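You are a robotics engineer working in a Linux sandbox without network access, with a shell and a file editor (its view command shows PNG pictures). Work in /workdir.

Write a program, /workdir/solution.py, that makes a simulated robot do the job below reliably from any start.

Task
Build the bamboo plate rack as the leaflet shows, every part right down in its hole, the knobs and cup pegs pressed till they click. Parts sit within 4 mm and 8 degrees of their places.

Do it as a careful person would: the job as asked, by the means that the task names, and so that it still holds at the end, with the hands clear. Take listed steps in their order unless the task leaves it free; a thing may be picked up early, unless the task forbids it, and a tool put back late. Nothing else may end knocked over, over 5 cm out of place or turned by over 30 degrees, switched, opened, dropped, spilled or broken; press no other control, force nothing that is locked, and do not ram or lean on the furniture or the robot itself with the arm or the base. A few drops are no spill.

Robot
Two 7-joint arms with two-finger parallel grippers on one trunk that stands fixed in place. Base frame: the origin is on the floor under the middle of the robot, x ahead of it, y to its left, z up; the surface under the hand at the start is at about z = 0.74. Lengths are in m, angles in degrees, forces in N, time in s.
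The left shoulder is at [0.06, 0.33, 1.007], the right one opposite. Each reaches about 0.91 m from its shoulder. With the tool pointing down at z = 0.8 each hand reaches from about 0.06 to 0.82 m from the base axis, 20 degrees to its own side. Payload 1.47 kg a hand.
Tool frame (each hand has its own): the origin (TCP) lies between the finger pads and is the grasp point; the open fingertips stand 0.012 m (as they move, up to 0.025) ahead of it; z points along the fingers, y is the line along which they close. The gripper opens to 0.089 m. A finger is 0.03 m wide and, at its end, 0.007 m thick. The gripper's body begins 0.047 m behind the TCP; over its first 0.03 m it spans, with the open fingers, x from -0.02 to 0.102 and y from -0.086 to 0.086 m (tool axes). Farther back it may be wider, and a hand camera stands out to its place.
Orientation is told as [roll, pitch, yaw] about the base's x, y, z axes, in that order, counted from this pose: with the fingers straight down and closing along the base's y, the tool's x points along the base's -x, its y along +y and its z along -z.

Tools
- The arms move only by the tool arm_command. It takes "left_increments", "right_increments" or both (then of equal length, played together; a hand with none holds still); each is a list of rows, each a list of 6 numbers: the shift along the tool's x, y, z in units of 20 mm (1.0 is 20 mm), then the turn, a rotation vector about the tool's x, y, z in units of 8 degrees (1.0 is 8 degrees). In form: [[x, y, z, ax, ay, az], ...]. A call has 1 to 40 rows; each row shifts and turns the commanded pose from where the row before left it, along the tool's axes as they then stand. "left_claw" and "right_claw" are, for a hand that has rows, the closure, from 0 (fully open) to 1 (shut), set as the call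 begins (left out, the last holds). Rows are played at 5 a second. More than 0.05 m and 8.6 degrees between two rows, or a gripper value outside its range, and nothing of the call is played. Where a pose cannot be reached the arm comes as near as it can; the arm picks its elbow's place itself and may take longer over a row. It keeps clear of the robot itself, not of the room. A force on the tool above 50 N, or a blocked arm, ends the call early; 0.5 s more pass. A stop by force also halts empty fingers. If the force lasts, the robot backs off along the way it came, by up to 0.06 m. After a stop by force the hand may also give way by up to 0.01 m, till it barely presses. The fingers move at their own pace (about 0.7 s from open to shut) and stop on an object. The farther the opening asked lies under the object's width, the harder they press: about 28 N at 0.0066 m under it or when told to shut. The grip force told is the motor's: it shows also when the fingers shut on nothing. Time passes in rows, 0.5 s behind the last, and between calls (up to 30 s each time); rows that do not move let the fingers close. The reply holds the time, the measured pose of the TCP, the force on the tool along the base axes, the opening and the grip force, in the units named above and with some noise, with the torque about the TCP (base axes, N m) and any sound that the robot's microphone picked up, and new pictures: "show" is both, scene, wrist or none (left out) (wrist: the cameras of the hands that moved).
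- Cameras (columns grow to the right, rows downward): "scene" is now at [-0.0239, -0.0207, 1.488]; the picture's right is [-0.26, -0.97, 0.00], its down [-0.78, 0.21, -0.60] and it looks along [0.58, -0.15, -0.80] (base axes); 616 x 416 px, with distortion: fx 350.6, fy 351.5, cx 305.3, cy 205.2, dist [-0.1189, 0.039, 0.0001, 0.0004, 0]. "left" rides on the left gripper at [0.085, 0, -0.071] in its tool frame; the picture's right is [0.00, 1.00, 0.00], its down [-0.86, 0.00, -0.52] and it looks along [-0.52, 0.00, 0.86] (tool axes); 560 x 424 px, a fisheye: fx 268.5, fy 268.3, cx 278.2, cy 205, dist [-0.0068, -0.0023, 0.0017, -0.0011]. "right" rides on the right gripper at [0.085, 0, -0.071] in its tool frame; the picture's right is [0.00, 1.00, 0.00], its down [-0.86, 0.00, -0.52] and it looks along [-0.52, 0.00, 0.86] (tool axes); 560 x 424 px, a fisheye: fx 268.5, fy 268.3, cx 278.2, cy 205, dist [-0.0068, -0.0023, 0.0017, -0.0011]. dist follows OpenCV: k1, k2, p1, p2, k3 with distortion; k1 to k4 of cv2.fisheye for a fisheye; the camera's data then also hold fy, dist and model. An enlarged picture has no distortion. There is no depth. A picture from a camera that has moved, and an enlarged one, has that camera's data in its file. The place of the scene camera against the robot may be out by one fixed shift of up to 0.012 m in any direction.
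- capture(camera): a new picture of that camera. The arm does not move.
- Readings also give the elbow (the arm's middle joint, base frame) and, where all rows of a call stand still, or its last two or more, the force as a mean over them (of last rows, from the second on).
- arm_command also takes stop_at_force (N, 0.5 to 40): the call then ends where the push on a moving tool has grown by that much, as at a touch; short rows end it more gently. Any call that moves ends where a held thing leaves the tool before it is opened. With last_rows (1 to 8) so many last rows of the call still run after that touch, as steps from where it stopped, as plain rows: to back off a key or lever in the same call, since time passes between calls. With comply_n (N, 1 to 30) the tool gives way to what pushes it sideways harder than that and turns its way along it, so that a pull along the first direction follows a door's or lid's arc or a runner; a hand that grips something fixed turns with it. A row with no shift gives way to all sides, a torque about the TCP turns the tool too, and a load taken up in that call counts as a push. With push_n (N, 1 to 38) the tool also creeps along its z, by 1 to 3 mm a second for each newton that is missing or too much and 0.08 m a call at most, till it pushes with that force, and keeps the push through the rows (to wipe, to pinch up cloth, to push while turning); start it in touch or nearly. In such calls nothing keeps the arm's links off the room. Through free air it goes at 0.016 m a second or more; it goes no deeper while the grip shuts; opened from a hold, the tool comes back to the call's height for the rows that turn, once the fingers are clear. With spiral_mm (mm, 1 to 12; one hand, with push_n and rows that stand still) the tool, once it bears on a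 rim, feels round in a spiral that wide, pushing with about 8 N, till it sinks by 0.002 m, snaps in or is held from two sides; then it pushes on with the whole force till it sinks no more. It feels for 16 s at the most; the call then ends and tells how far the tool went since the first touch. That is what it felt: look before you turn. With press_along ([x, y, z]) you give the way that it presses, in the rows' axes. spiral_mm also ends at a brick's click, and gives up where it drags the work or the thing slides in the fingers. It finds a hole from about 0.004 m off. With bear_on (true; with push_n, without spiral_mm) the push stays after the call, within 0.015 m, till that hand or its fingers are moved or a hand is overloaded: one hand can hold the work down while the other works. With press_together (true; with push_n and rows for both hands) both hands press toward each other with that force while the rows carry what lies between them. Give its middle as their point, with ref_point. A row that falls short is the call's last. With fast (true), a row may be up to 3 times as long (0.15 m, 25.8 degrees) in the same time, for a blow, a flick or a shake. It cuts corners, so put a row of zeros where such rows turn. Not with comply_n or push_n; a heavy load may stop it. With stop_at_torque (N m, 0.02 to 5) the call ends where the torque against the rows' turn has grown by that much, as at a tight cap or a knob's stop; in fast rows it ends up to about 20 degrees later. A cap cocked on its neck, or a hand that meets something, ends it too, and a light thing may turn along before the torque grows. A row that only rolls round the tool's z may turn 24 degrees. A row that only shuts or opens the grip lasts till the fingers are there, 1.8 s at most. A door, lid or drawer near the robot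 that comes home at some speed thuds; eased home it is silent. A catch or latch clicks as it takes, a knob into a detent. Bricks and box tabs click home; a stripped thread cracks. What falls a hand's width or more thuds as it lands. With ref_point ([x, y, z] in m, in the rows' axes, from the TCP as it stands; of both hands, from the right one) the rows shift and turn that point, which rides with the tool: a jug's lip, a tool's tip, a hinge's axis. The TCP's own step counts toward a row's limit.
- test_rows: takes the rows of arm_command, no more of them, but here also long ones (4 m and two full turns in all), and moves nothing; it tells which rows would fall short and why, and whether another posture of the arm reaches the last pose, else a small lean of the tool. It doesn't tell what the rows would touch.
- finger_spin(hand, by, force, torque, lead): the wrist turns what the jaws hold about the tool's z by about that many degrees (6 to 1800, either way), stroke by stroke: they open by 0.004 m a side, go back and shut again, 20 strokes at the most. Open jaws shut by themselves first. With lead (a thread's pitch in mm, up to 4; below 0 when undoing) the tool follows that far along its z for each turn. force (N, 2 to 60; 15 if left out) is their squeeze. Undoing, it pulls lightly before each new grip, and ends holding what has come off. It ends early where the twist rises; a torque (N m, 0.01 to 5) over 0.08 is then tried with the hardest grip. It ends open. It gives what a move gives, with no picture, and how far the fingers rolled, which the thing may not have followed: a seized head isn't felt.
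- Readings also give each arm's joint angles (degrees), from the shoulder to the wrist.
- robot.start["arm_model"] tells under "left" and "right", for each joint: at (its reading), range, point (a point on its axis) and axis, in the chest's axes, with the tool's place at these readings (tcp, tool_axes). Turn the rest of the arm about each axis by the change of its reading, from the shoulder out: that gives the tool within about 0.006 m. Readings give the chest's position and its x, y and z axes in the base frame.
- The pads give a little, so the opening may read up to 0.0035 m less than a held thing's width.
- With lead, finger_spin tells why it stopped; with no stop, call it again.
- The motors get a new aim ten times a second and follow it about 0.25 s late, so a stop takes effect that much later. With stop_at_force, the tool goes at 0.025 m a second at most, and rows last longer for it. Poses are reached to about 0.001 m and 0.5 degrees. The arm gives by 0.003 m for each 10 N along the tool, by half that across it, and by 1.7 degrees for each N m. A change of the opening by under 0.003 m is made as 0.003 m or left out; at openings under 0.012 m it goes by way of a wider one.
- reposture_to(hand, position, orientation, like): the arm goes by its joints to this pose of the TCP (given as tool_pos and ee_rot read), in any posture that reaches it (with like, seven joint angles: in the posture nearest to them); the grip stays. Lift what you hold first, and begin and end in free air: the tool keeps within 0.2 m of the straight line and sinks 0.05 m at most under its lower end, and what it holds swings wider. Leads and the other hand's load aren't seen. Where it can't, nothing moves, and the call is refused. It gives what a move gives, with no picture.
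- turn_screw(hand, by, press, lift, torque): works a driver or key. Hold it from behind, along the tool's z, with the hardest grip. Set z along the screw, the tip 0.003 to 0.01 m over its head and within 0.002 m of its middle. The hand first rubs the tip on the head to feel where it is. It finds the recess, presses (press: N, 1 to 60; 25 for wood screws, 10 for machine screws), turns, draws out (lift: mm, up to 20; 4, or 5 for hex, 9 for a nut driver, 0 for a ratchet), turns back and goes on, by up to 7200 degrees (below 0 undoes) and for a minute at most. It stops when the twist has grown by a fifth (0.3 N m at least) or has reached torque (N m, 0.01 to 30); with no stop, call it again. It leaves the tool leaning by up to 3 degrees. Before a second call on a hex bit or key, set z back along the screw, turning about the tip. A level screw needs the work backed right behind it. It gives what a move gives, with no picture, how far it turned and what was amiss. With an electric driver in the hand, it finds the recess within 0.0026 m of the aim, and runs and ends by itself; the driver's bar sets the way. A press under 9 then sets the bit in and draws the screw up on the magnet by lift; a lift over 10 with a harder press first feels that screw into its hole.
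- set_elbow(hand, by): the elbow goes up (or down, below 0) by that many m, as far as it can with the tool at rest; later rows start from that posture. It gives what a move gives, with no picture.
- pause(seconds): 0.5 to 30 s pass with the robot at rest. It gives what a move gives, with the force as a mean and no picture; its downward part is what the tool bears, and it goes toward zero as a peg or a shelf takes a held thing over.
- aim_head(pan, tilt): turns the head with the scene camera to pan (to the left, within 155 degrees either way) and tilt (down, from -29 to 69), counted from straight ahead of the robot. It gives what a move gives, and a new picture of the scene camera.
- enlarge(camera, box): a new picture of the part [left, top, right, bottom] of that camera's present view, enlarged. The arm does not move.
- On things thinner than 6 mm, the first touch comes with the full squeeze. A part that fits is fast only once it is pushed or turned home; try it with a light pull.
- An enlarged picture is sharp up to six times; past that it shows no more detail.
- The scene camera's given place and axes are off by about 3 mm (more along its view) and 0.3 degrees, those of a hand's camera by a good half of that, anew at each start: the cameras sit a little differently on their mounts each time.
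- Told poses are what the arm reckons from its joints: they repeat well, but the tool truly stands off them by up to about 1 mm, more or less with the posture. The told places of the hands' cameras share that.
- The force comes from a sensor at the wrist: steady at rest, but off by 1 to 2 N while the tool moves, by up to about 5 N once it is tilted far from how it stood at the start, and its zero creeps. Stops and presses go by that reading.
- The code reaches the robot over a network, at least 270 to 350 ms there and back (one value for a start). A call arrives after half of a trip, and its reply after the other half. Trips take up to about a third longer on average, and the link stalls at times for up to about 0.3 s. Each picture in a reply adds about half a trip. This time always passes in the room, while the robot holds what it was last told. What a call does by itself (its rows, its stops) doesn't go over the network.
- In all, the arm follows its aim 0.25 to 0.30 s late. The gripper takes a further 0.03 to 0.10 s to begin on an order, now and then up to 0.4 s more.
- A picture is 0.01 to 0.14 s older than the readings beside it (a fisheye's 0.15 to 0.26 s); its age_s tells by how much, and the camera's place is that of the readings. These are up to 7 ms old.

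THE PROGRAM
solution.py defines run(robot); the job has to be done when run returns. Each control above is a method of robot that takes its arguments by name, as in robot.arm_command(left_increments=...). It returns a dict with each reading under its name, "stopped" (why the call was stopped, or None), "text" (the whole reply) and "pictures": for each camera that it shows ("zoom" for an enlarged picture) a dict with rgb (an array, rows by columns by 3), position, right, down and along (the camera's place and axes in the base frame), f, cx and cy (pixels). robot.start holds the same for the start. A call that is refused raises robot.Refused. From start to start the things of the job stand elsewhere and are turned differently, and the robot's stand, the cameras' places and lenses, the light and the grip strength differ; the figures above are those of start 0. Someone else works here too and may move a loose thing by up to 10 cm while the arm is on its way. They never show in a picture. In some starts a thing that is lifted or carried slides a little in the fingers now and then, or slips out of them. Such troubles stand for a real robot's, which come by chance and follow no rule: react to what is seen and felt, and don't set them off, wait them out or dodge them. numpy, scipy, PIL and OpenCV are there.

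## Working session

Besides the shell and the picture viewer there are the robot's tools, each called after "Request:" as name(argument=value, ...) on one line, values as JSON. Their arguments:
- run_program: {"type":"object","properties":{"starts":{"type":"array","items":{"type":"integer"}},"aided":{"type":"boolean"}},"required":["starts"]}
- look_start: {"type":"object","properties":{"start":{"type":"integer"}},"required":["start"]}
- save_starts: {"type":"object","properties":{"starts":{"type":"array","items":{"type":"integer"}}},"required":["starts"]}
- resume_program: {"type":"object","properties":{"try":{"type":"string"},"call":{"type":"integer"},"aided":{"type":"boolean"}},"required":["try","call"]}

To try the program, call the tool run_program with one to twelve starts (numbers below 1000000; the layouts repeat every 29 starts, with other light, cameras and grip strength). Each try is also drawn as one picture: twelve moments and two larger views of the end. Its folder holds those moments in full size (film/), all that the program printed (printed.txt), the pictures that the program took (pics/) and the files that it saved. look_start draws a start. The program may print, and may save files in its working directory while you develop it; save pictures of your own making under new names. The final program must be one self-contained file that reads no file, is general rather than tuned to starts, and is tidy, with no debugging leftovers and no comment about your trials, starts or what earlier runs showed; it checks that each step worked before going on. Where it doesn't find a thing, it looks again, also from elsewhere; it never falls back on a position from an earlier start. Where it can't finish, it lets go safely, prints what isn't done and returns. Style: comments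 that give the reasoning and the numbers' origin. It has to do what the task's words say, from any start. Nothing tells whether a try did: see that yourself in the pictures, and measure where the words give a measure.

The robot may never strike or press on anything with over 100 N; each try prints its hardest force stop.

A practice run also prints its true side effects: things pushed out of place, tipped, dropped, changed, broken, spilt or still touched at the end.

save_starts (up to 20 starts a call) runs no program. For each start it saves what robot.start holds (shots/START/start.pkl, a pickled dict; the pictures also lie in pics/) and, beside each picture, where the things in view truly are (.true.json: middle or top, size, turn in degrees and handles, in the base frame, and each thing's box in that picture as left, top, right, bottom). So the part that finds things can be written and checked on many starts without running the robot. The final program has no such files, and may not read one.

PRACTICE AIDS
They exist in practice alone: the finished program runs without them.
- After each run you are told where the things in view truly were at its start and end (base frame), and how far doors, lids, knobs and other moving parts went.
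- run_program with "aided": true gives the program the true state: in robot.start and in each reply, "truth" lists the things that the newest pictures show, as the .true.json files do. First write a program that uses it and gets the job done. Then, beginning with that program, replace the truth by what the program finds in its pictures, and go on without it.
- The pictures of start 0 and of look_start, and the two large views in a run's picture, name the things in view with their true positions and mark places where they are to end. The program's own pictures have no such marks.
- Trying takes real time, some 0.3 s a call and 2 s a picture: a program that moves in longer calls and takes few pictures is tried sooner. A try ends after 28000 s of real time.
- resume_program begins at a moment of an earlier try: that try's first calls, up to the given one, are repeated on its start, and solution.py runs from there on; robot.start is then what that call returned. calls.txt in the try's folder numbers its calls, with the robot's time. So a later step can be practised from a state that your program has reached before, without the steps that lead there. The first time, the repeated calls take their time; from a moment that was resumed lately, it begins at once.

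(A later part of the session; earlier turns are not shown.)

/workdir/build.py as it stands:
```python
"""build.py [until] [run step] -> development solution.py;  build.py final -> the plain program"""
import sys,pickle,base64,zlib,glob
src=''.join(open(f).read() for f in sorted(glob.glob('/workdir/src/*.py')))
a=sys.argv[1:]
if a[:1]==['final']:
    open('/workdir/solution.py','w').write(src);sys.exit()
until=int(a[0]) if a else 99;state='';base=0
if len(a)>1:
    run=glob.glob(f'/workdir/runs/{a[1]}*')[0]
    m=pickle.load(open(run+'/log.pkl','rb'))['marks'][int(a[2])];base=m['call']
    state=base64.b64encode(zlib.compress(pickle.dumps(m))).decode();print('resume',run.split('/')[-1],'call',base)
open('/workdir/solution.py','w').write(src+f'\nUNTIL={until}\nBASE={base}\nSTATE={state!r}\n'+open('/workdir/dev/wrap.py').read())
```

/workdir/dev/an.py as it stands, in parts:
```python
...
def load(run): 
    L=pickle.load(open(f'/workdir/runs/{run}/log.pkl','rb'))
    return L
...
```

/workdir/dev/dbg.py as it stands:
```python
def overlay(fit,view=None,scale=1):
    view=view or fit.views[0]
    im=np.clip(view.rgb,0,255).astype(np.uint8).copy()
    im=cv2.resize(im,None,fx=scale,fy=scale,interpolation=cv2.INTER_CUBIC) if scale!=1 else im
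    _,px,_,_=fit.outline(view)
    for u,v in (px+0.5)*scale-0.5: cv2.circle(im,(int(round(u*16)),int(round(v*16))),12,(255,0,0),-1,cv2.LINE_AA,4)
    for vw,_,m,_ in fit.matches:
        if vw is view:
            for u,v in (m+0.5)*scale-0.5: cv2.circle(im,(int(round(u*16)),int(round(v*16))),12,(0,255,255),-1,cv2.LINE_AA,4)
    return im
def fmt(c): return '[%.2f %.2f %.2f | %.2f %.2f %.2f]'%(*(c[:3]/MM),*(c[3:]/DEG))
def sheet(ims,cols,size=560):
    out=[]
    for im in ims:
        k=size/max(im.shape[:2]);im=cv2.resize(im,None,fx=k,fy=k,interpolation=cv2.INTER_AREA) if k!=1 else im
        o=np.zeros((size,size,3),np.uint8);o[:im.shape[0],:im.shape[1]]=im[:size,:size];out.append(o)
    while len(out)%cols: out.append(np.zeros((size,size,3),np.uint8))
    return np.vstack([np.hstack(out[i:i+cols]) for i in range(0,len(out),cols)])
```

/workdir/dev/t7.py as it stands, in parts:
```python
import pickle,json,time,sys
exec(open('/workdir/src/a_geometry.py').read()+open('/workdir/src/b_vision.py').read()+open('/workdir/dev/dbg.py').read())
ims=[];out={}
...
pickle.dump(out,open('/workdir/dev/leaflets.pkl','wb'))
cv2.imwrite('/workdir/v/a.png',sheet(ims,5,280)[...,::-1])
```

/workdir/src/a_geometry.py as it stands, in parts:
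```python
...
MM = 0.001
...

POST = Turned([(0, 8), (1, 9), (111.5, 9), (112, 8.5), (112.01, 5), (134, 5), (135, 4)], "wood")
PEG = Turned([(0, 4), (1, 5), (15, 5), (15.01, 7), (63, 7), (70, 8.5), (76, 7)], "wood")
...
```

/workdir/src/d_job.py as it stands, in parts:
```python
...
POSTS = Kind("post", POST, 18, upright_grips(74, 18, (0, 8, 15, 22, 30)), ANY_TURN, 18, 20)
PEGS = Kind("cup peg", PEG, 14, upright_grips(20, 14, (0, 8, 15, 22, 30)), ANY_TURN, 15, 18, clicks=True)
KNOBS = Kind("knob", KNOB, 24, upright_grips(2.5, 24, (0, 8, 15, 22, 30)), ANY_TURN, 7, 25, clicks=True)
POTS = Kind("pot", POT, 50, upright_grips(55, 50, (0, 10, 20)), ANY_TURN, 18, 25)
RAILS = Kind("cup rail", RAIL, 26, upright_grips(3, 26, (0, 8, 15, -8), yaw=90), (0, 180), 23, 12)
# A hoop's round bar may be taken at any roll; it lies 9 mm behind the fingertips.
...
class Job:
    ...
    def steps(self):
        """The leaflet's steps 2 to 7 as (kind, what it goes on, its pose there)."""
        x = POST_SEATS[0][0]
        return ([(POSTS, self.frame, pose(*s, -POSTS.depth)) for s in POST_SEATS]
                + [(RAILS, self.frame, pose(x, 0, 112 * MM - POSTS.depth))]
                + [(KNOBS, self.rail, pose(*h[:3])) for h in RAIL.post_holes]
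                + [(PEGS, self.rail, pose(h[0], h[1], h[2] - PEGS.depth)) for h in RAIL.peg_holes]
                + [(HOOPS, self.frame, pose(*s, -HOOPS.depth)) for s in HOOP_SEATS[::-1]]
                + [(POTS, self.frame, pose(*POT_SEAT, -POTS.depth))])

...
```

```bash
cd /workdir; cat > tr.sh <<'E'
#!/bin/bash
# tr.sh run [from] [to] [width]: trace without joints
d=$(ls -d /workdir/runs/$1* | head -1); sed -n "${2:-1},${3:-9999}p" $d/trace.txt | sed -E "s/ J \[[^]]*\]//; s/'(t_claw|t_claw|eft_claw|ght_claw)': /c/; s/stopped in row/STOP/; s/the force on the tool changed by as much as was asked; the command[^.]*\././; s/\{|\}|'//g; s/, /,/g" | cut -c1-${4:-200}
E
chmod +x tr.sh; cat > fits.sh <<'E'
#!/bin/bash
# fits.sh run cols size pattern...
d=$(ls -d /workdir/runs/$1* | head -1); c=$2; z=$3; shift 3; f=""; for p in "$@"; do f="$f $(ls -v $d/fit_$p*.jpg)"; done
python3 - $c $z $f <<'P'
import sys,cv2,numpy as np
exec(open('/workdir/dev/dbg.py').read())
ims=[]
for f in sys.argv[3:]:
    im=cv2.imread(f);cv2.putText(im,f.split('fit_',1)[1][:-4],(5,25),0,0.8,(255,255,255),2);ims.append(im)
cv2.imwrite('/workdir/v/a.png',sheet(ims,int(sys.argv[1]),int(sys.argv[2])))
P
E
chmod +x fits.sh; ./tr.sh 008 | grep -v "^      miss" | tail -85; ./fits.sh 008 4 400 0[3-7]
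```

```text
12 t=30.8 r n=6 [0.4632,-0.1132,0.9698] [0.0,0.0,-1.6] F [-0.1,-0.2,0.2] w 0.0887 0.1 c0.0 
13 enlarge camera: right,box: [164,32,438,306] 
    fit_013_1_calibrate hole [0.30 0.60 3.42 | -0.07 0.01 0.60] sp [0.06 0.05 0.12 | 0.05 0.08 0.03] sup 1.00 sw -0.15 n=278 0.2s
14 t=35.4 r n=15 [0.4631,-0.1132,0.9696] [-0.1,-0.1,-91.6] F [-0.2,0.2,0.3] w 0.0887 0.0 c0.0 
15 enlarge camera: right,box: [180,0,440,260] 
    fit_015_2_calibrate hole [-0.44 -1.69 3.40 | -0.12 0.18 -0.02] sp [0.04 0.04 0.09 | 0.05 0.09 0.02] sup 0.99 sw -0.16 n=311 0.4s
16 t=40.2 r n=15 [0.4628,-0.1131,1.0] [-0.1,0.0,178.6] F [0.2,-0.1,0.4] w 0.0887 0.1 c0.0 
17 enlarge camera: right,box: [116,0,410,294] 
    fit_017_3_calibrate hole [-1.84 0.47 3.53 | 0.07 0.07 -0.01] sp [0.05 0.07 0.13 | 0.07 0.11 0.02] sup 1.00 sw -0.18 n=252 0.1s
18 t=45.8 r n=20 [0.3598,-0.4397,1.08] [0.0,0.1,-50.1] F [-0.6,0.1,0.1] w 0.0887 0.1 c0.0 
19 t=49.9 l n=16 [0.4678,-0.0668,0.9703] [0.2,-0.1,-14.2] F [-0.4,0.4,-0.2] w 0.0887 0.0 c0.0 
20 enlarge camera: left,box: [156,37,410,291] 
    fit_020_4_calibrate hole [1.77 0.77 -0.01 | -0.27 0.07 0.13] sp [0.05 0.04 0.12 | 0.07 0.08 0.02] sup 1.00 sw -0.17 n=296 0.3s
21 t=54.6 l n=15 [0.4683,-0.0666,0.9702] [0.0,0.0,75.7] F [-0.1,0.1,-0.1] w 0.0887 0.0 c0.0 
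22 enlarge camera: left,box: [102,3,362,263] 
    fit_022_5_calibrate hole [-1.28 0.05 -0.51 | 0.04 -0.20 -0.05] sp [0.04 0.05 0.10 | 0.05 0.11 0.02] sup 1.00 sw -0.21 n=291 0.3s
23 t=59.2 l n=15 [0.4679,-0.0664,1.0006] [0.1,0.1,165.7] F [-0.1,0.3,-0.3] w 0.0887 0.1 c0.0 
24 enlarge camera: left,box: [136,0,422,286] 
    fit_024_6_calibrate hole [-0.12 -0.76 -0.72 | 0.24 0.01 -0.01] sp [0.05 0.07 0.12 | 0.07 0.11 0.02] sup 1.00 sw -0.24 n=259 0.2s
correction left [-1.68 0.18 -0.60 | 0.07 0.19 0.15]
correction right [-1.02 -2.44 2.42 | 0.06 0.06 0.06]
==== step 0 post call 24
25 t=64.8 l n=18 [0.3594,0.4402,1.0798] [0.1,0.3,50.2] F [-0.4,0.4,-0.1] w 0.0887 0.1 c0.0 
26 test_rows  every row is in reach
27 t=68.0 r n=10 [0.5964,-0.3519,0.9163] [0.0,0.2,-45.0] F [-0.3,0.3,0.0] w 0.0355 0.1 c0.59 
28 enlarge camera: right,box: [210,132,348,270] 
    fit_028_7_sight wood [2.62 -1.61 0.15 | 0.39 0.42 -0.00] sp [0.35 0.34 0.29 | 0.16 0.16 0.00] sup 0.94 sw -0.10 n=248 0.1s
29 t=69.7 r n=1 [0.5999,-0.3541,0.9091] [0.0,0.2,-45.1] F [0.0,0.1,0.2] w 0.0355 0.0 c0.59 
30 t=73.1 r n=13 [0.5991,-0.3543,0.845] [0.0,0.2,-45.0] F [0.0,0.3,0.3] w 0.0355 0.0 c0.59,at_force: 5 
31 t=75.0 r n=3 [0.5992,-0.3544,0.8451] [-0.2,0.6,-45.0] F [-0.1,0.2,0.2] w 0.018 27.9 c1.0 
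32 t=77.5 r n=8 [0.5992,-0.3544,0.8782] [-0.2,0.6,-45.0] F [0.0,0.0,0.0] w 0.018 27.9 c1.0 
33 enlarge camera: right,box: [184,186,376,378] 
    fit_033_8_fit_in_hand wood [0.09 -0.02 0.16 | -0.32 -0.35 0.00] sp [0.41 0.02 0.27 | 0.03 0.26 0.40] sup 0.94 sw -0.06 n=130 0.1s
34 t=82.0 r n=15 [0.5685,0.0582,0.8956] [-0.1,0.3,0.5] F [0.0,0.3,-0.2] w 0.018 28.0 c1.0 
35 enlarge camera: right,box: [141,104,415,378] 
    fit_035_9_fit_in_hand wood [-0.68 -0.11 -0.06 | -0.00 -0.33 0.00] sp [0.36 0.02 0.30 | 0.03 0.16 0.40] sup 0.83 sw -0.03 n=105 0.1s
    fit_035_10_put hole [-1.09 -0.17 0.22 | -0.01 0.01 -0.07] sp [0.08 0.07 0.20 | 0.09 0.10 0.06] sup 0.98 sw -0.08 n=93 0.0s
36 t=84.2 r n=4 [0.5676,0.0574,0.8798] [-0.6,0.4,0.4] F [0.1,0.0,0.2] w 0.018 28.0 c1.0 
37 t=88.1 r n=15 [0.5671,0.0575,0.8572] [-0.6,0.4,0.4] F [-0.2,0.1,0.7] w 0.018 28.1 c1.0,at_force: 4 STOP 15 (right hand): the force on the tool changed by as much as was asked; the commanded pose no
38 t=89.7 r n=3 [0.5671,0.0575,0.8572] [-0.6,0.5,0.4] F [-0.1,0.0,0.4] w 0.0275 0.0 c0.68 
39 t=92.2 r n=8 [0.5671,0.0574,0.9292] [-0.6,0.5,0.4] F [0.1,0.2,0.1] w 0.0275 0.0 c0.68 
40 enlarge camera: right,box: [217,136,343,262] 
    fit_040_11_put wood [-0.85 0.04 -0.59 | 0.01 0.46 0.00] sp [0.41 0.06 0.97 | 0.04 0.31 0.30] sup 0.93 sw -0.06 n=266 0.1s
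==== step 1 post call 40
41 test_rows  every row is in reach
42 t=97.8 r n=18 [0.599,-0.4136,0.9167] [-0.1,0.1,-44.8] F [-0.5,0.1,0.2] w 0.0355 0.1 c0.59 
43 enlarge camera: right,box: [211,132,347,268] 
    fit_043_12_sight wood [-0.45 0.29 0.24 | 0.65 0.72 0.00] sp [0.35 0.34 0.29 | 0.15 0.16 0.00] sup 0.97 sw -0.12 n=263 0.1s
44 t=99.5 r n=1 [0.5996,-0.4146,0.9082] [0.1,0.8,-44.9] F [0.0,0.2,0.3] w 0.0355 0.0 c0.59 
45 t=103.0 r n=13 [0.5997,-0.4151,0.8446] [0.1,0.8,-44.8] F [0.1,0.3,0.3] w 0.0355 0.0 c0.59,at_force: 5 
46 t=104.7 r n=3 [0.5998,-0.4149,0.8448] [0.1,0.8,-44.8] F [0.1,0.3,0.7] w 0.018 28.5 c1.0 
47 t=107.1 r n=8 [0.6,-0.4145,0.8783] [0.1,0.8,-44.8] F [-0.1,0.2,0.3] w 0.018 28.3 c1.0 
48 enlarge camera: right,box: [183,185,377,379] 
    fit_048_13_fit_in_hand wood [-0.61 0.06 -0.60 | 0.01 -0.49 0.00] sp [0.40 0.02 0.27 | 0.03 0.22 0.40] sup 0.88 sw -0.07 n=122 0.1s
49 t=116.2 r n=38 [0.5711,-0.243,0.8943] [0.1,0.4,45.4] F [0.5,0.2,0.1] w 0.018 27.4 c1.0 
50 enlarge camera: right,box: [141,104,417,380] 
    fit_050_14_fit_in_hand wood [-0.21 0.01 -0.19 | -0.02 -0.07 0.00] sp [0.36 0.02 0.26 | 0.03 0.15 0.40] sup 0.76 sw -0.02 n=94 0.0s
    fit_050_15_put hole [0.47 -0.28 -0.02 | -0.02 -0.07 -0.05] sp [0.05 0.11 0.20 | 0.05 0.09 0.04] sup 0.95 sw -0.17 n=174 0.0s
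51 t=118.4 r n=4 [0.5713,-0.2437,0.8782] [0.1,0.4,45.4] F [0.0,0.0,0.2] w 0.018 27.2 c1.0 
52 t=122.1 r n=15 [0.5713,-0.2439,0.8567] [0.1,0.4,45.4] F [0.2,0.2,0.4] w 0.018 27.7 c1.0,at_force: 4 STOP 14 (right hand): the force on the tool changed by as much as was asked; the commanded pose n
53 t=123.8 r n=3 [0.5713,-0.2439,0.8567] [0.2,0.4,45.4] F [0.3,0.1,0.2] w 0.0275 0.1 c0.68 
54 t=126.5 r n=9 [0.5712,-0.2435,0.9297] [-0.2,0.7,45.4] F [0.0,0.0,0.5] w 0.0275 0.0 c0.68 
55 enlarge camera: right,box: [219,139,339,259] 
    fit_055_16_put wood [-0.19 -0.49 -1.08 | -0.30 0.35 -0.00] sp [0.31 0.32 0.99 | 0.23 0.23 0.30] sup 0.76 sw -0.01 n=217 0.1s
==== step 2 cup rail call 55
56 test_rows  every row is in reach
57 t=131.4 r n=15 [0.3562,-0.1155,0.7985] [-0.1,7.9,97.5] F [0.2,0.1,0.4] w 0.0435 0.1 c0.5 
58 enlarge camera: right,box: [130,49,430,349] 
    fit_058_17_sight hole [-0.54 -0.45 0.09 | 0.07 0.01 -0.10] sp [0.11 0.04 0.08 | 0.08 0.38 0.03] sup 1.00 sw -0.16 n=129 0.3s
59 t=133.3 r n=1 [0.356,-0.1166,0.7912] [-0.1,7.9,97.5] F [-0.2,0.0,0.6] w 0.0435 0.1 c0.5 
60 t=135.2 r n=5 [0.3557,-0.117,0.7687] [-0.1,7.9,97.5] F [0.3,-0.1,0.2] w 0.0435 0.1 c0.5,at_force: 5 
61 t=136.8 r n=3 [0.3556,-0.117,0.7688] [-0.1,7.9,97.5] F [0.3,-0.2,0.2] w 0.026 28.0 c1.0 
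62 t=138.7 r n=5 [0.3554,-0.1169,0.7836] [-0.1,7.9,97.5] F [0.2,0.1,-0.9] w 0.026 28.3 c1.0 
63 enlarge camera: right,box: [130,54,430,354] 
    fit_063_18_fit_in_hand hole [0.20 0.23 -0.17 | -0.07 -0.05 0.10] sp [0.05 0.06 0.08 | 0.77 0.11 0.12] sup 0.98 sw -0.16 n=101 0.0s
64 t=142.3 r n=11 [0.5704,-0.0939,0.9327] [0.1,8.2,90.6] F [0.2,0.1,-0.2] w 0.026 27.3 c1.0 
65 enlarge camera: right,box: [192,54,492,354] 
    fit_065_19_fit_in_hand hole [0.32 0.24 -0.17 | -0.40 0.06 -0.13] sp [0.05 0.07 0.07 | 0.79 0.10 0.12] sup 0.98 sw -0.15 n=106 0.0s
    fit_065_20_put hole [-0.39 0.11 0.02 | 0.08 -0.02 0.03] sp [0.08 0.05 0.14 | 0.06 0.08 0.04] sup 1.00 sw -0.20 n=260 0.0s
66 t=144.4 r n=3 [0.5695,-0.0938,0.9252] [-0.5,7.9,90.5] F [0.0,0.1,-0.5] w 0.026 27.6 c1.0 
67 t=148.8 r n=17 [0.5709,-0.093,0.8966] [-0.5,7.8,90.6] F [-0.2,0.2,0.7] w 0.026 27.9 c1.0,at_force: 4 STOP 17 (right hand): the force on the tool changed by as much as was asked; the commanded pose 
68 t=150.4 r n=3 [0.57,-0.0929,0.8969] [-0.5,7.8,90.6] F [-0.1,0.1,0.3] w 0.0364 0.1 c0.59 
69 t=152.3 r n=5 [0.57,-0.093,0.9269] [-0.5,7.8,90.5] F [-0.1,0.0,0.4] w 0.0364 0.0 c0.59 
70 enlarge camera: right,box: [129,46,429,346] 
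    fit_070_21_put hole [0.71 0.38 -2.20 | -0.02 1.03 -0.02] sp [0.20 0.04 0.09 | 0.07 0.72 0.03] sup 0.98 sw -0.16 n=123 0.0s
```

View /workdir/v/a.png

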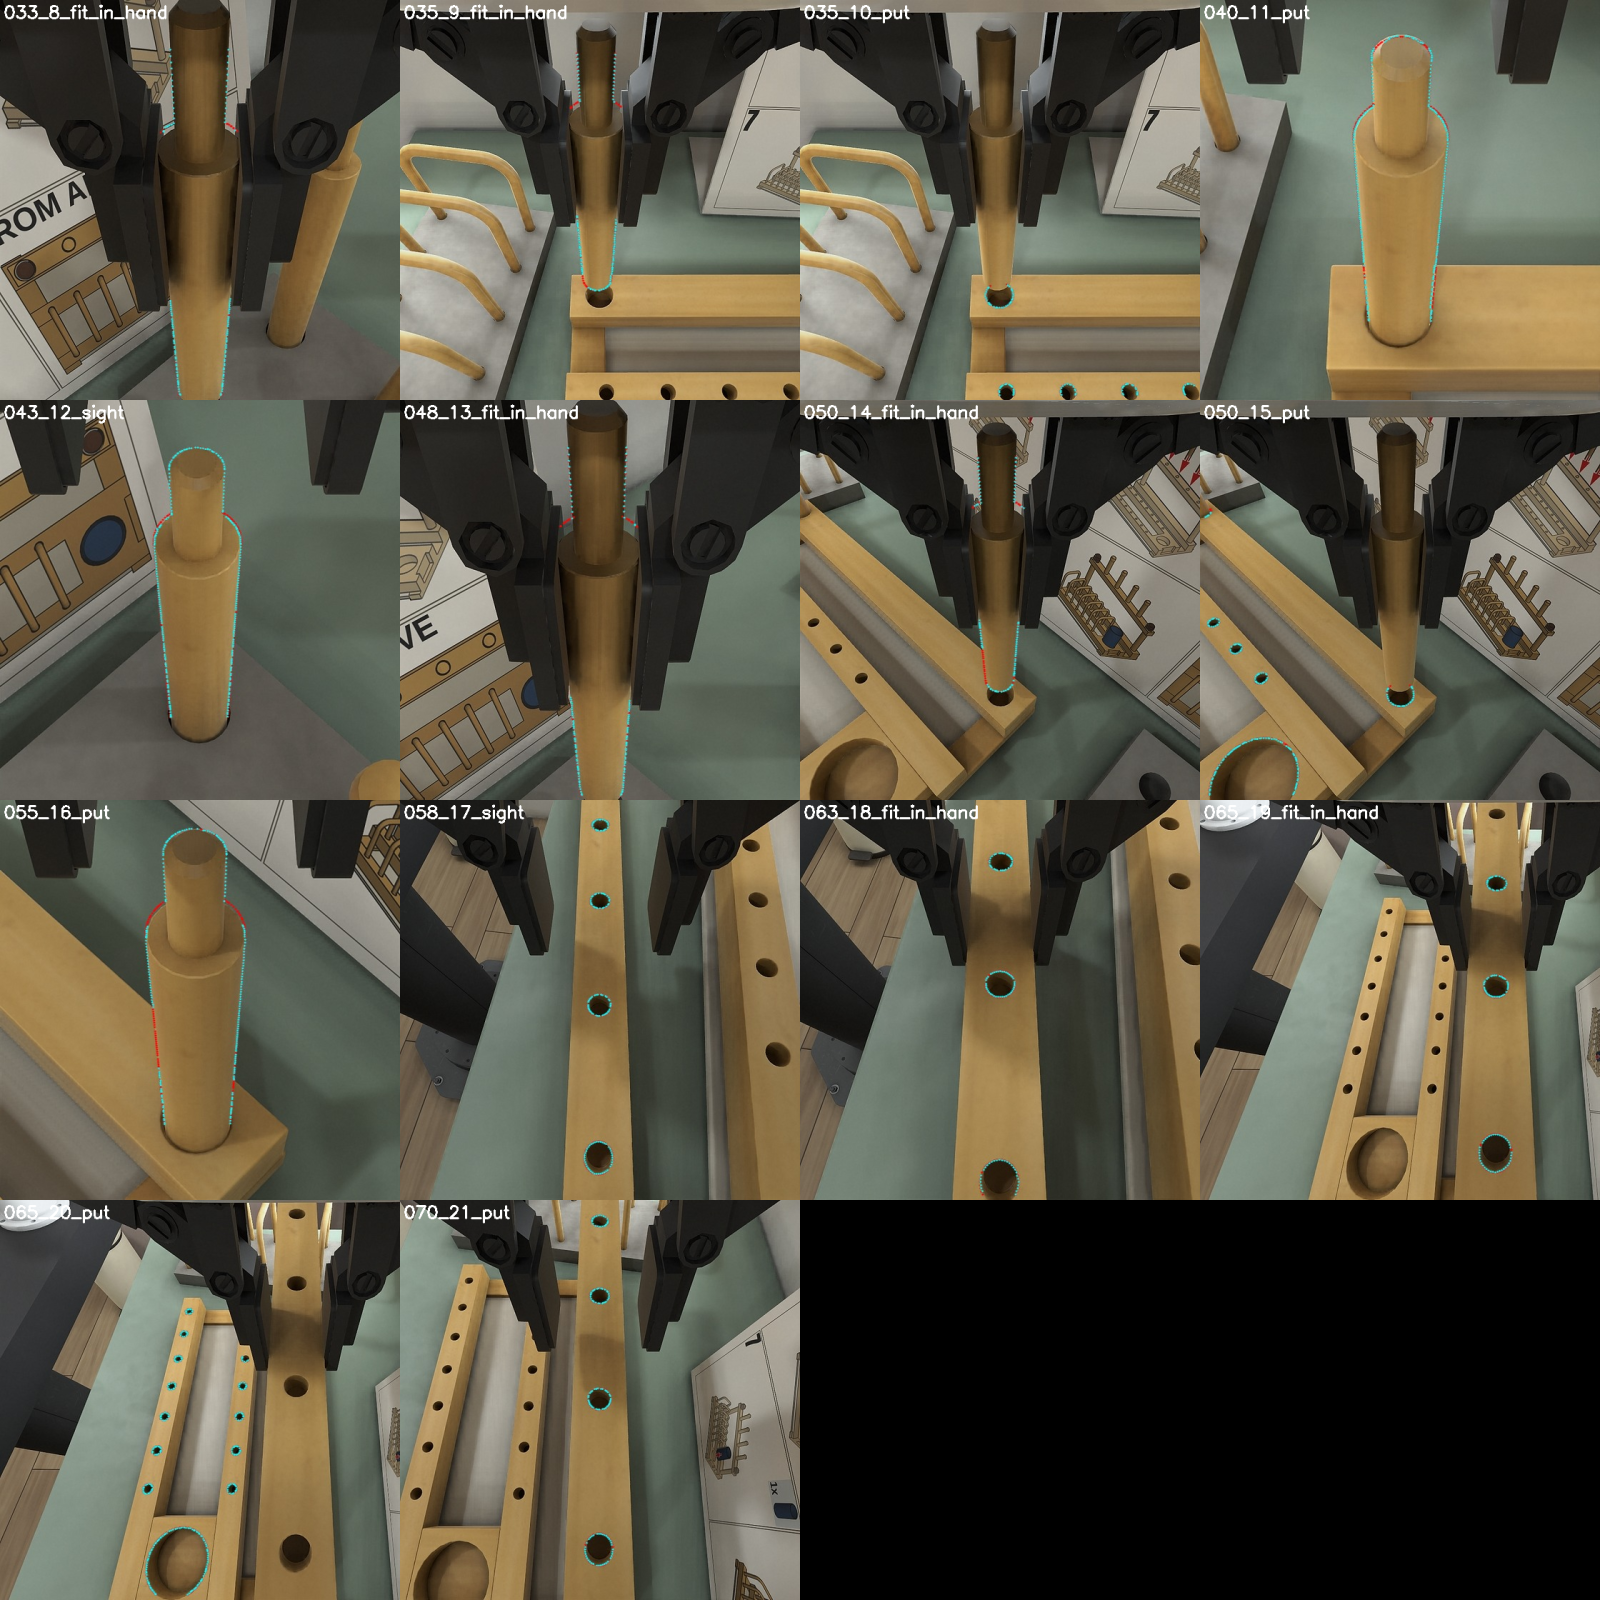

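```bash
cd /workdir && python3 - <<'E'
p='src/a_geometry.py';s=open(p).read()
s=s.replace("(111.5, 9), (112, 8.5), (112.01, 5), (134, 5), (135, 4)]","(109.7, 9), (110, 8.7), (110.01, 5), (132.5, 5), (134, 3.7)]")
open(p,'w').write(s)
p='src/d_job.py';s=open(p).read()
s=s.replace("112 * MM - POSTS.depth","110 * MM - POSTS.depth").replace("(0, 180), 23, 12)","(0, 180), 24, 12)").replace("ANY_TURN, 7, 25","ANY_TURN, 8, 25")
open(p,'w').write(s)
E
python3 build.py 7 008 2
```

```text
resume 008_start0 call 55
```

Request:
resume_program(try="008_start0", call=55, aided=true)

```text
start 0: the program ran to its end; ended at 197 s after 35 calls; force stops 1, the hardest at 50 N; side effects: pr frame is still touched; picture: runs/009_start0/film.png
truly, at the start (base frame, m): plate rack frame middle [0.498, -0.094, 0.758], turned -89.0 degrees; plate hoop middle [0.406, 0.193, 0.791], turned -9.0 degrees; plate hoop middle [0.446, 0.187, 0.791], turned -9.0 degrees; plate hoop middle [0.485, 0.181, 0.791], turned -9.0 degrees; plate hoop middle [0.525, 0.175, 0.791], turned -9.0 degrees; plate hoop middle [0.564, 0.169, 0.791], turned -9.0 degrees; plate hoop middle [0.604, 0.162, 0.791], turned -9.0 degrees; plate hoop middle [0.643, 0.156, 0.791], turned -9.0 degrees; cup rail middle [0.356, -0.116, 0.748], turned -82.0 degrees; rack post middle [0.6, -0.355, 0.813], turned -90.0 degrees; rack post middle [0.6, -0.415, 0.813], turned -90.0 degrees; spoon pot middle [0.54, -0.565, 0.782], turned 54.0 degrees; post knob middle [0.416, -0.416, 0.751], turned -123.0 degrees; post knob middle [0.365, -0.354, 0.751], turned -4.0 degrees; cup peg middle [0.54, -0.355, 0.787], turned -90.0 degrees; cup peg middle [0.54, -0.415, 0.787], turned -90.0 degrees
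truly, at the end (base frame, m): plate rack frame middle [0.498, -0.094, 0.758], turned -89.0 degrees; plate hoop middle [0.406, 0.193, 0.791], turned -9.0 degrees; plate hoop middle [0.446, 0.187, 0.791], turned -9.0 degrees; plate hoop middle [0.485, 0.181, 0.791], turned -9.0 degrees; plate hoop middle [0.525, 0.175, 0.791], turned -9.0 degrees; plate hoop middle [0.564, 0.169, 0.791], turned -9.0 degrees; plate hoop middle [0.604, 0.162, 0.791], turned -9.0 degrees; plate hoop middle [0.643, 0.156, 0.791], turned -9.0 degrees; cup rail middle [0.57, -0.093, 0.876], turned -89.0 degrees; rack post middle [0.568, 0.057, 0.825], turned -45.0 degrees; rack post middle [0.572, -0.244, 0.825], turned 0.0 degrees; spoon pot middle [0.54, -0.565, 0.782], turned 54.0 degrees; post knob middle [0.416, -0.416, 0.751], turned -123.0 degrees; post knob middle [0.56, 0.057, 0.899], turned -50.0 degrees; cup peg middle [0.54, -0.355, 0.787], turned -90.0 degrees; cup peg middle [0.54, -0.415, 0.787], turned -90.0 degrees
cup rail: 0.3 mm over its seat
knob: 8.7 mm over its seat
knob: pressed, 1.3 mm over its seat
Traceback (most recent call last):
  File "solution.py", line 1176, in run
    DEV(job, R, state, marks)
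    ~~~^^^^^^^^^^^^^^^^^^^^^^
  File "solution.py", line 1191, in DEV
    job.step(*step)
    ~~~~~~~~^^^^^^^
  File "solution.py", line 1087, in step
    self.take(hand, part, grip, turn)
    ~~~~~~~~~^^^^^^^^^^^^^^^^^^^^^^^^
  File "solution.py", line 989, in take
    self.travel(hand, moved(part.pose @ turn @ grip, z=rise), kind.loose_grip)
    ~~~~~~~~~~~^^^^^^^^^^^^^^^^^^^^^^^^^^^^^^^^^^^^^^^^^^^^^^^^^^^^^^^^^^^^^^^
  File "solution.py", line 929, in travel
    hand.move(*goals, goal, settle=2)
    ~~~~~~~~~^^^^^^^^^^^^^^^^^^^^^^^^
  File "solution.py", line 1169, in logged_move
    try: move(self, *g, **k)
         ~~~~^^^^^^^^^^^^^^^
  File "solution.py", line 666, in move
    raise Trouble(f"the {self.side} hand was stopped: {self.reply['stopped']}")
<run_path>.Trouble: the right hand was stopped: stopped in row 16 (right hand): the force on the tool passed its limit at 50 N (the readings are from after the stop); the commanded pose is now the measured one
```

```bash
cd /workdir; wc -l src/*; ./tr.sh 009 | grep -v "^      miss" | tail -32; ./fits.sh 009 3 500 07 08
```

```text
  207 src/a_geometry.py
  321 src/b_vision.py
  191 src/c_hand.py
  375 src/d_job.py
 1094 total
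67 t=149.2 r n=17 [0.5704,-0.0931,0.8971] [-0.1,7.8,90.6] F [-0.3,0.2,0.7] w 0.026 27.4 c1.0,at_force: 4 STOP 17 (right hand): the force on the tool changed by as much as was asked; the commanded pose
68 t=150.8 r n=3 [0.5704,-0.0931,0.8971] [-0.1,7.8,90.6] F [-0.1,0.4,0.4] w 0.0364 0.0 c0.59 
69 t=152.7 r n=5 [0.5699,-0.0925,0.9273] [-0.1,7.8,90.6] F [-0.2,-0.1,0.1] w 0.0364 0.2 c0.59 
70 enlarge camera: right,box: [128,46,428,346] 
    fit_070_5_put hole [0.23 0.14 0.07 | -0.04 0.51 0.10] sp [0.20 0.04 0.08 | 0.07 0.72 0.03] sup 0.98 sw -0.18 n=126 0.0s
==== step 3 knob call 70
71 test_rows  every row is in reach
72 t=158.2 r n=16 [0.3636,-0.3556,0.8018] [-0.1,0.2,29.9] F [-0.1,-0.1,0.3] w 0.0423 0.1 c0.53 
73 enlarge camera: right,box: [231,183,323,275] 
    fit_073_6_sight knob [0.46 1.71 -0.06 | 0.02 0.09 -0.00] sp [0.19 0.12 0.29 | 0.29 0.35 0.00] sup 0.90 sw -0.09 n=261 0.1s
74 t=159.8 r n=1 [0.3642,-0.3532,0.7935] [-0.1,0.2,30.0] F [-0.2,0.0,0.1] w 0.0423 0.0 c0.53 
75 t=161.9 r n=6 [0.3641,-0.3538,0.7668] [-0.1,0.2,30.0] F [0.1,-0.1,0.3] w 0.0423 0.1 c0.53,at_force: 5 
76 t=163.8 r n=3 [0.3641,-0.3537,0.7667] [-0.1,0.2,29.9] F [0.1,-0.2,0.3] w 0.024 27.8 c1.0 
77 t=165.7 r n=5 [0.364,-0.3538,0.7816] [-0.2,0.2,29.9] F [0.1,0.2,0.3] w 0.024 27.9 c1.0 
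78 enlarge camera: right,box: [235,233,325,323] 
    fit_078_7_fit_in_hand knob [-0.74 0.16 -0.42 | 0.28 0.31 0.00] sp [0.34 0.08 0.34 | 0.46 0.37 0.40] sup 0.90 sw -0.09 n=206 0.0s
79 t=175.1 r n=40 [0.5304,0.011,0.9251] [0.3,0.1,-36.1] F [-0.3,-0.1,0.2] w 0.024 27.6 c1.0 
80 t=177.0 r n=7 [0.5634,0.0537,0.942] [0.2,-0.2,-2.1] F [0.1,0.1,0.5] w 0.024 28.0 c1.0 right hand out of reach,approached as far as the arm can: row 5 (row 5: joint 1 at its end (1 is at the shoulde
81 enlarge camera: right,box: [190,126,378,314] 
    fit_081_8_fit_in_hand knob [-0.64 -0.42 -0.55 | 0.38 -0.10 0.00] sp [0.34 0.09 0.35 | 0.52 0.39 0.40] sup 0.60 sw -0.03 n=79 0.0s
    fit_081_9_put hole [0.22 0.40 0.35 | -0.03 0.00 0.32] sp [0.18 0.08 0.24 | 0.10 0.10 0.14] sup 0.93 sw -0.12 n=50 0.0s
82 t=179.5 r n=5 [0.5646,0.054,0.9205] [0.6,-0.4,-1.2] F [-0.3,0.4,0.4] w 0.024 27.5 c1.0 
83 t=181.1 r n=9 [0.5646,0.0551,0.9188] [0.6,-0.4,-1.2] F [-0.1,0.1,1.0] w 0.024 28.4 c1.0,at_force: 4 STOP 4 (right hand): the force on the tool changed by as much as was asked; the commanded pose no
84 t=186.2 r n=21 [0.5652,0.0569,0.9114] [1.4,-0.9,-1.2] F [-1.1,0.1,18.0] w 0.0231 28.3 c1.0,at_force: 25 
85 t=188.3 r n=3 [0.5649,0.0566,0.9116] [1.4,-0.9,-1.1] F [-0.2,0.0,0.3] w 0.0343 0.1 c0.62 
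86 t=190.4 r n=6 [0.5651,0.0546,0.9347] [0.5,-0.2,-1.2] F [0.1,0.1,0.0] w 0.0343 0.1 c0.62 
87 enlarge camera: right,box: [238,200,328,290] 
    fit_087_10_put knob [0.00 -0.72 -6.65 | 0.08 -0.74 -0.00] sp [0.47 0.08 0.63 | 0.43 0.86 0.30] sup 0.52 sw -0.02 n=157 0.0s
==== step 4 knob call 87
88 test_rows  every row is in reach
89 t=193.4 r n=40 [0.5658,0.0536,0.9432] [0.5,-0.2,-1.2] F [-0.1,0.2,0.3] w 0.0423 0.1 c0.53 right hand out of reach,approached as far as the arm can: row 1 (row 1: joint 1 at its end (1 is at the sho
90 t=197.3 r n=16 [0.4726,0.0722,0.7999] [0.3,0.4,-67.4] F [-1.1,0.2,2.4] w 0.0423 0.1 c0.53 stops so far: 1,the hardest at 50 N STOP 16 (right hand): the force on the tool passed its limit at 50 N (t
```

View /workdir/v/a.png

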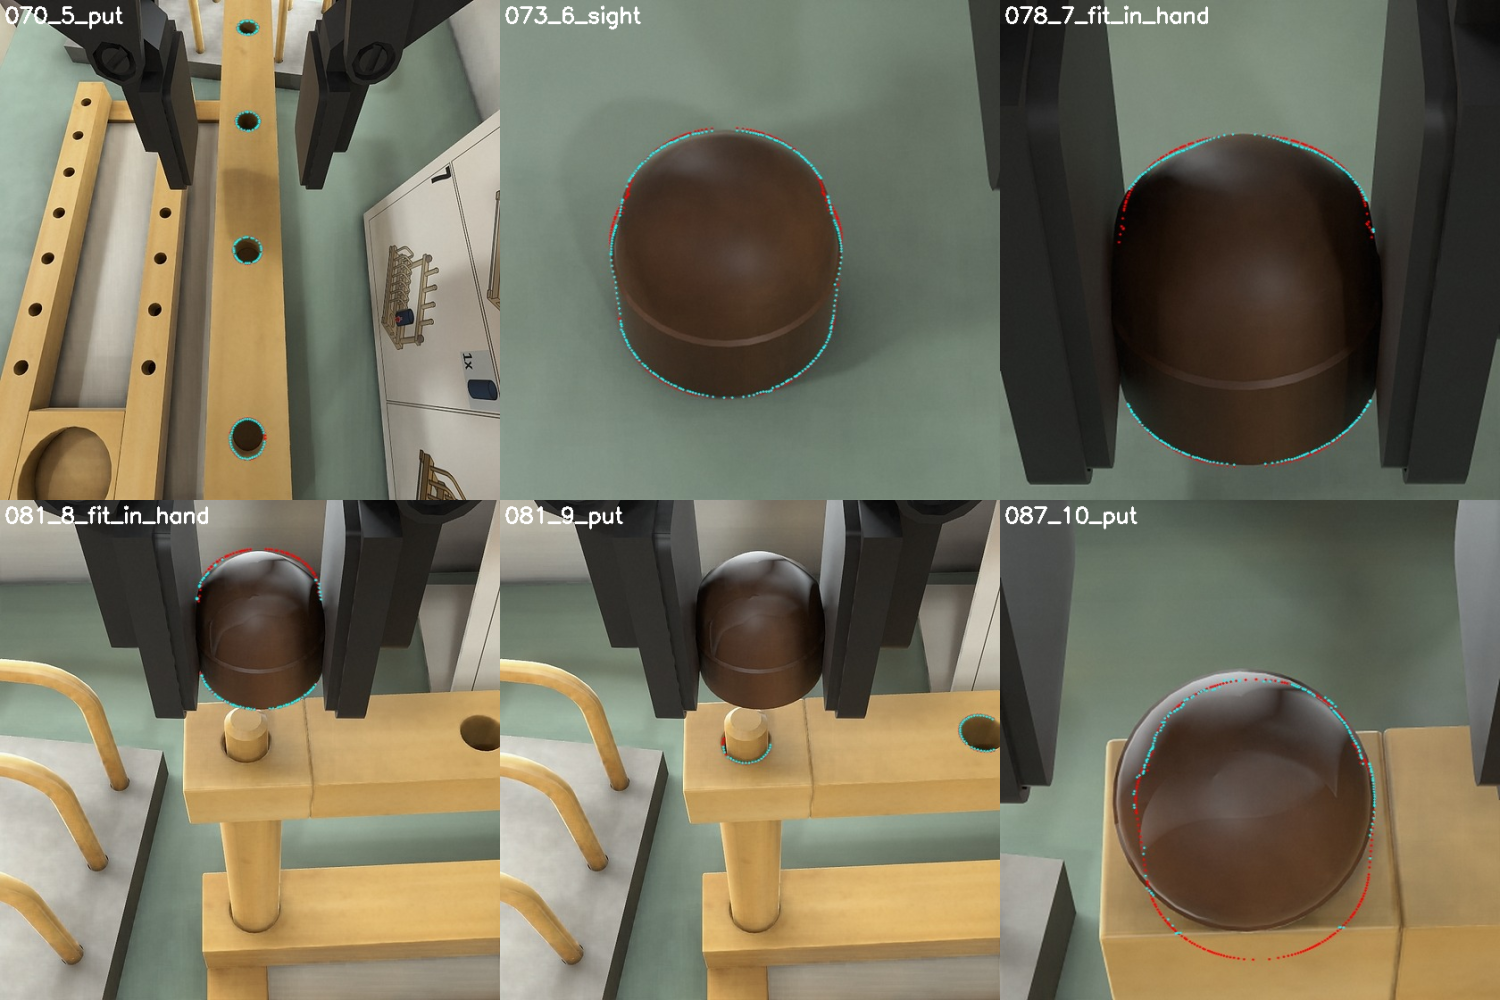

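View /workdir/runs/009_start0/film.png

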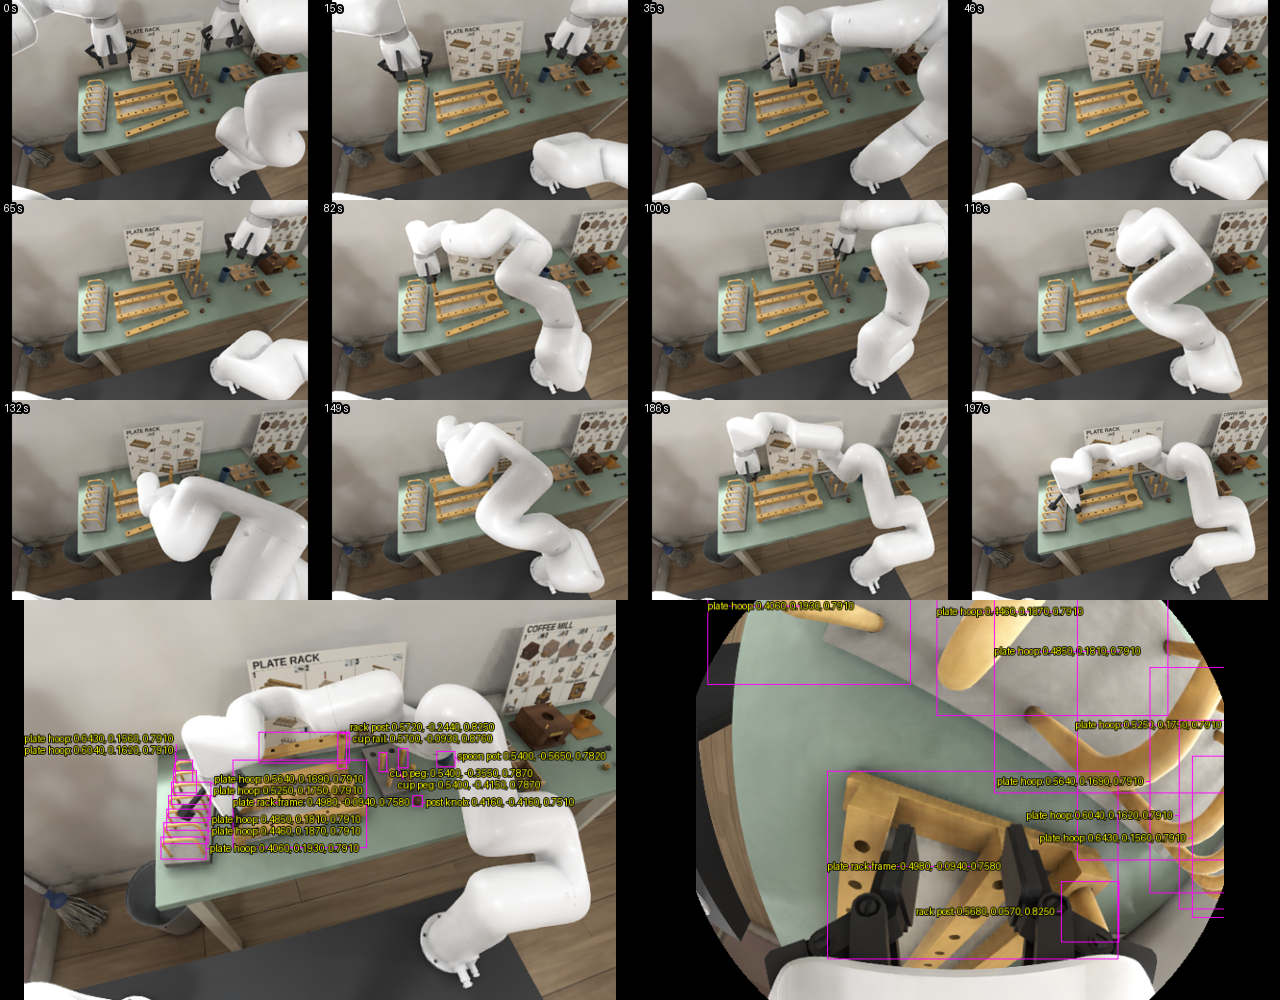

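```bash
cd /workdir && python3 - <<'E'
import pickle
for run in ('008','009'):
    L=pickle.load(open(f'runs/{run}_start0/log.pkl','rb'))
    for i,(n,k,r) in enumerate(L['log']):
        if n in('arm_command','reposture_to') and ('right_increments' in k or k.get('hand')=='right') and (n!='arm_command' or len(k['right_increments'])>9 or i+L['base']>77):
            if run=='008' and i>55: continue
            print(i+1+L['base'],r['right_tool_pos'],r['right_ee_rot'][2],r['right_joint angles'],r['right_elbow'],[l for l in r['text'].split('\n') if 'reach' in l or 'allow' in l and 'right' in l])
print(L['start']['arm_model']['right'] if 'arm_model' in L['start'] else '')
d=pickle.load(open('shots/0/start.pkl','rb'));print(d['arm_model']['right'])
E
```

```text
2 [0.3602, -0.4401, 1.0802] -50.1 [-4.5, -31.7, -11.5, 126.8, -6.0, 84.4, -143.5] [-0.051, -0.3321, 1.2829] []
14 [0.4631, -0.1132, 0.9696] -91.6 [16.7, -2.2, 11.4, 118.9, 0.4, 63.4, -60.4] [0.0962, -0.3078, 1.302] ["right joints allow a turn about the tool's z of: [230.0, -110.0]"]
16 [0.4628, -0.1131, 1.0] 178.6 [14.6, -3.6, 13.3, 115.4, 1.0, 68.0, 28.9] [0.089, -0.3101, 1.303] ["right joints allow a turn about the tool's z of: [140.0, -200.0]"]
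18 [0.3598, -0.4397, 1.08] -50.1 [18.7, -36.2, -27.3, 126.3, -15.7, 86.9, -133.0] [-0.06, -0.396, 1.2711] ["right joints allow a turn about the tool's z of: [360.0, -110.0]"]
27 [0.5964, -0.3519, 0.9163] -45.0 [25.0, 17.7, -30.4, 105.7, 10.4, 59.5, -144.6] [0.1909, -0.2982, 1.2721] ["right joints allow a turn about the tool's z of: [350.0, -30.0]"]
30 [0.5991, -0.3543, 0.845] -45.0 [22.3, 24.0, -27.4, 109.5, 14.3, 50.0, -147.4] [0.2188, -0.291, 1.2562] ["right joints allow a turn about the tool's z of: [350.0, -30.0]"]
34 [0.5685, 0.0582, 0.8956] 0.5 [44.6, 37.9, -10.5, 75.9, 7.1, 67.1, -147.0] [0.2239, -0.1821, 1.2069] ["right joints allow a turn about the tool's z of: [340.0, -30.0]"]
37 [0.5671, 0.0575, 0.8572] 0.4 [45.6, 40.1, -11.4, 78.7, 8.0, 62.7, -147.4] [0.227, -0.174, 1.198] ["right joints allow a turn about the tool's z of: [340.0, -30.0]"]
42 [0.599, -0.4136, 0.9167] -44.8 [16.9, 19.1, -29.0, 103.5, 10.5, 60.2, -151.2] [0.201, -0.3139, 1.2688] ["right joints allow a turn about the tool's z of: [360.0, -30.0]"]
45 [0.5997, -0.4151, 0.8446] -44.8 [16.3, 25.7, -28.4, 107.3, 16.0, 51.4, -155.0] [0.229, -0.3069, 1.2512] ["right joints allow a turn about the tool's z of: [360.0, -20.0]"]
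49 [0.5711, -0.243, 0.8943] 45.4 [73.7, 40.7, -77.2, 109.2, 43.1, 67.6, 115.0] [0.1649, -0.1531, 1.2221] ["right joints allow a turn about the tool's z of: [70.0, -310.0]"]
52 [0.5713, -0.2439, 0.8567] 45.4 [71.2, 42.7, -72.8, 111.2, 46.3, 63.4, 113.2] [0.1748, -0.1469, 1.2119] ["right joints allow a turn about the tool's z of: [70.0, -320.0]"]
57 [0.3568, -0.1157, 0.7988] 97.4 [127.6, 38.8, -86.0, 143.4, 45.2, 48.6, 88.6] [-0.012, -0.15, 1.233] ["right joints allow a turn about the tool's z of: [100.0, -300.0]"]
64 [0.5695, -0.0928, 0.9329] 90.6 [79.4, 44.0, -71.3, 91.7, 34.5, 76.1, 93.3] [0.1489, -0.127, 1.206] ["right joints allow a turn about the tool's z of: [90.0, -290.0]"]
67 [0.5704, -0.0931, 0.8971] 90.6 [78.6, 45.7, -68.6, 94.7, 36.4, 71.6, 92.5] [0.1522, -0.121, 1.1978] ["right joints allow a turn about the tool's z of: [90.0, -290.0]"]
72 [0.3636, -0.3556, 0.8018] 29.9 [109.9, 32.1, -107.3, 158.6, 47.8, 43.0, 110.9] [0.0588, -0.1789, 1.263] ["right joints allow a turn about the tool's z of: [80.0, -320.0]"]
79 [0.5304, 0.011, 0.9251] -36.1 [167.6, -40.9, -114.8, 91.5, -38.4, 72.6, -84.6] [0.2738, -0.328, 1.2139] ["right joints allow a turn about the tool's z of: [260.0, -100.0]"]
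80 [0.5634, 0.0537, 0.942] -2.1 [175.6, -66.6, -91.9, 70.1, -67.4, 95.9, -111.3] [0.333, -0.2981, 1.122] ['right hand out of reach, approached as far as the arm can: row 5 (row 5: joint 1 at its end (1 is at the shoulder); short by 0.005 m and 3.0 degrees)', "right joints allow a turn about the tool's z of: [280.0, -60.0]"]
82 [0.5646, 0.054, 0.9205] -1.2 [174.4, -68.1, -92.7, 72.8, -68.4, 93.3, -111.4] [0.3369, -0.3052, 1.1141] ["right joints allow a turn about the tool's z of: [290.0, -60.0]"]
83 [0.5646, 0.0551, 0.9188] -1.2 [174.5, -68.2, -92.8, 72.7, -68.5, 93.1, -111.4] [0.3369, -0.3039, 1.113] ["right joints allow a turn about the tool's z of: [290.0, -60.0]"]
84 [0.5652, 0.0569, 0.9114] -1.2 [173.6, -68.9, -93.0, 74.4, -69.2, 91.3, -110.9] [0.338, -0.3081, 1.1101] ["right joints allow a turn about the tool's z of: [290.0, -60.0]"]
85 [0.5649, 0.0566, 0.9116] -1.1 [173.6, -68.7, -93.0, 74.5, -69.0, 91.3, -110.9] [0.3379, -0.3091, 1.1109] ["right joints allow a turn about the tool's z of: [280.0, -60.0]"]
86 [0.5651, 0.0546, 0.9347] -1.2 [175.4, -66.9, -92.5, 70.7, -67.3, 94.7, -112.3] [0.3339, -0.3, 1.1201] ["right joints allow a turn about the tool's z of: [280.0, -60.0]"]
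89 [0.5658, 0.0536, 0.9432] -1.2 [175.7, -66.3, -92.3, 69.6, -66.9, 95.5, -112.8] [0.3319, -0.2978, 1.123] ['right hand out of reach, approached as far as the arm can: row 1 (row 1: joint 1 at its end (1 is at the shoulder); short by 0.007 m and 0.0 degrees)', "right joints allow a turn about the tool's z of: [280.0, -60.0]"]
90 [0.4726, 0.0722, 0.7999] -67.4 [170.0, -66.3, -104.4, 97.5, -67.5, 73.3, -31.3] [0.338, -0.327, 1.1131] ["right joints allow a turn about the tool's z of: [210.0, -140.0]"]
{'at': [-61.83, -23.56, 42.74, 113.36, 15.83, 84.62, 156.9], 'range': [[-175.0, 175.0], [-116.0, 118.0], [-175.0, 175.0], [-3.0, 181.0], [-175.0, 175.0], [-95.0, 178.0], [-175.0, 175.0]], 'point': [[0.06, -0.33, 0.0], [0.06, -0.33, 0.0], [0.0047, -0.2268, 0.2686], [0.0528, -0.2411, 0.284], [0.3812, -0.3581, 0.3261], [0.3812, -0.3581, 0.3261], [0.4511, -0.3879, 0.2291]], 'axis': [[0.0, 0.0, 1.0], [0.8815, 0.4721, 0.0], [-0.1887, 0.3524, 0.9166], [0.3538, 0.8951, -0.2713], [0.9159, -0.3904, -0.0939], [0.3921, 0.9199, 0.0003], [0.0, 0.0003, -1.0]], 'slides': [False, False, False, False, False, False, False], 'tcp': [0.4511, -0.3879, 0.0793], 'tool_axes': [[-1.0, -0.0003, 0.0], [-0.0003, 1.0, 0.0003], [0.0, 0.0003, -1.0]]}
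{'at': [-61.83, -23.56, 42.74, 113.36, 15.83, 84.62, 156.9], 'range': [[-175.0, 175.0], [-116.0, 118.0], [-175.0, 175.0], [-3.0, 181.0], [-175.0, 175.0], [-95.0, 178.0], [-175.0, 175.0]], 'point': [[0.06, -0.33, 0.0], [0.06, -0.33, 0.0], [0.0047, -0.2268, 0.2686], [0.0528, -0.2411, 0.284], [0.3812, -0.3581, 0.3261], [0.3812, -0.3581, 0.3261], [0.4511, -0.3879, 0.2291]], 'axis': [[0.0, 0.0, 1.0], [0.8815, 0.4721, 0.0], [-0.1887, 0.3524, 0.9166], [0.3538, 0.8951, -0.2713], [0.9159, -0.3904, -0.0939], [0.3921, 0.9199, 0.0003], [0.0, 0.0003, -1.0]], 'slides': [False, False, False, False, False, False, False], 'tcp': [0.4511, -0.3879, 0.0793], 'tool_axes': [[-1.0, -0.0003, 0.0], [-0.0003, 1.0, 0.0003], [0.0, 0.0003, -1.0]]}
```

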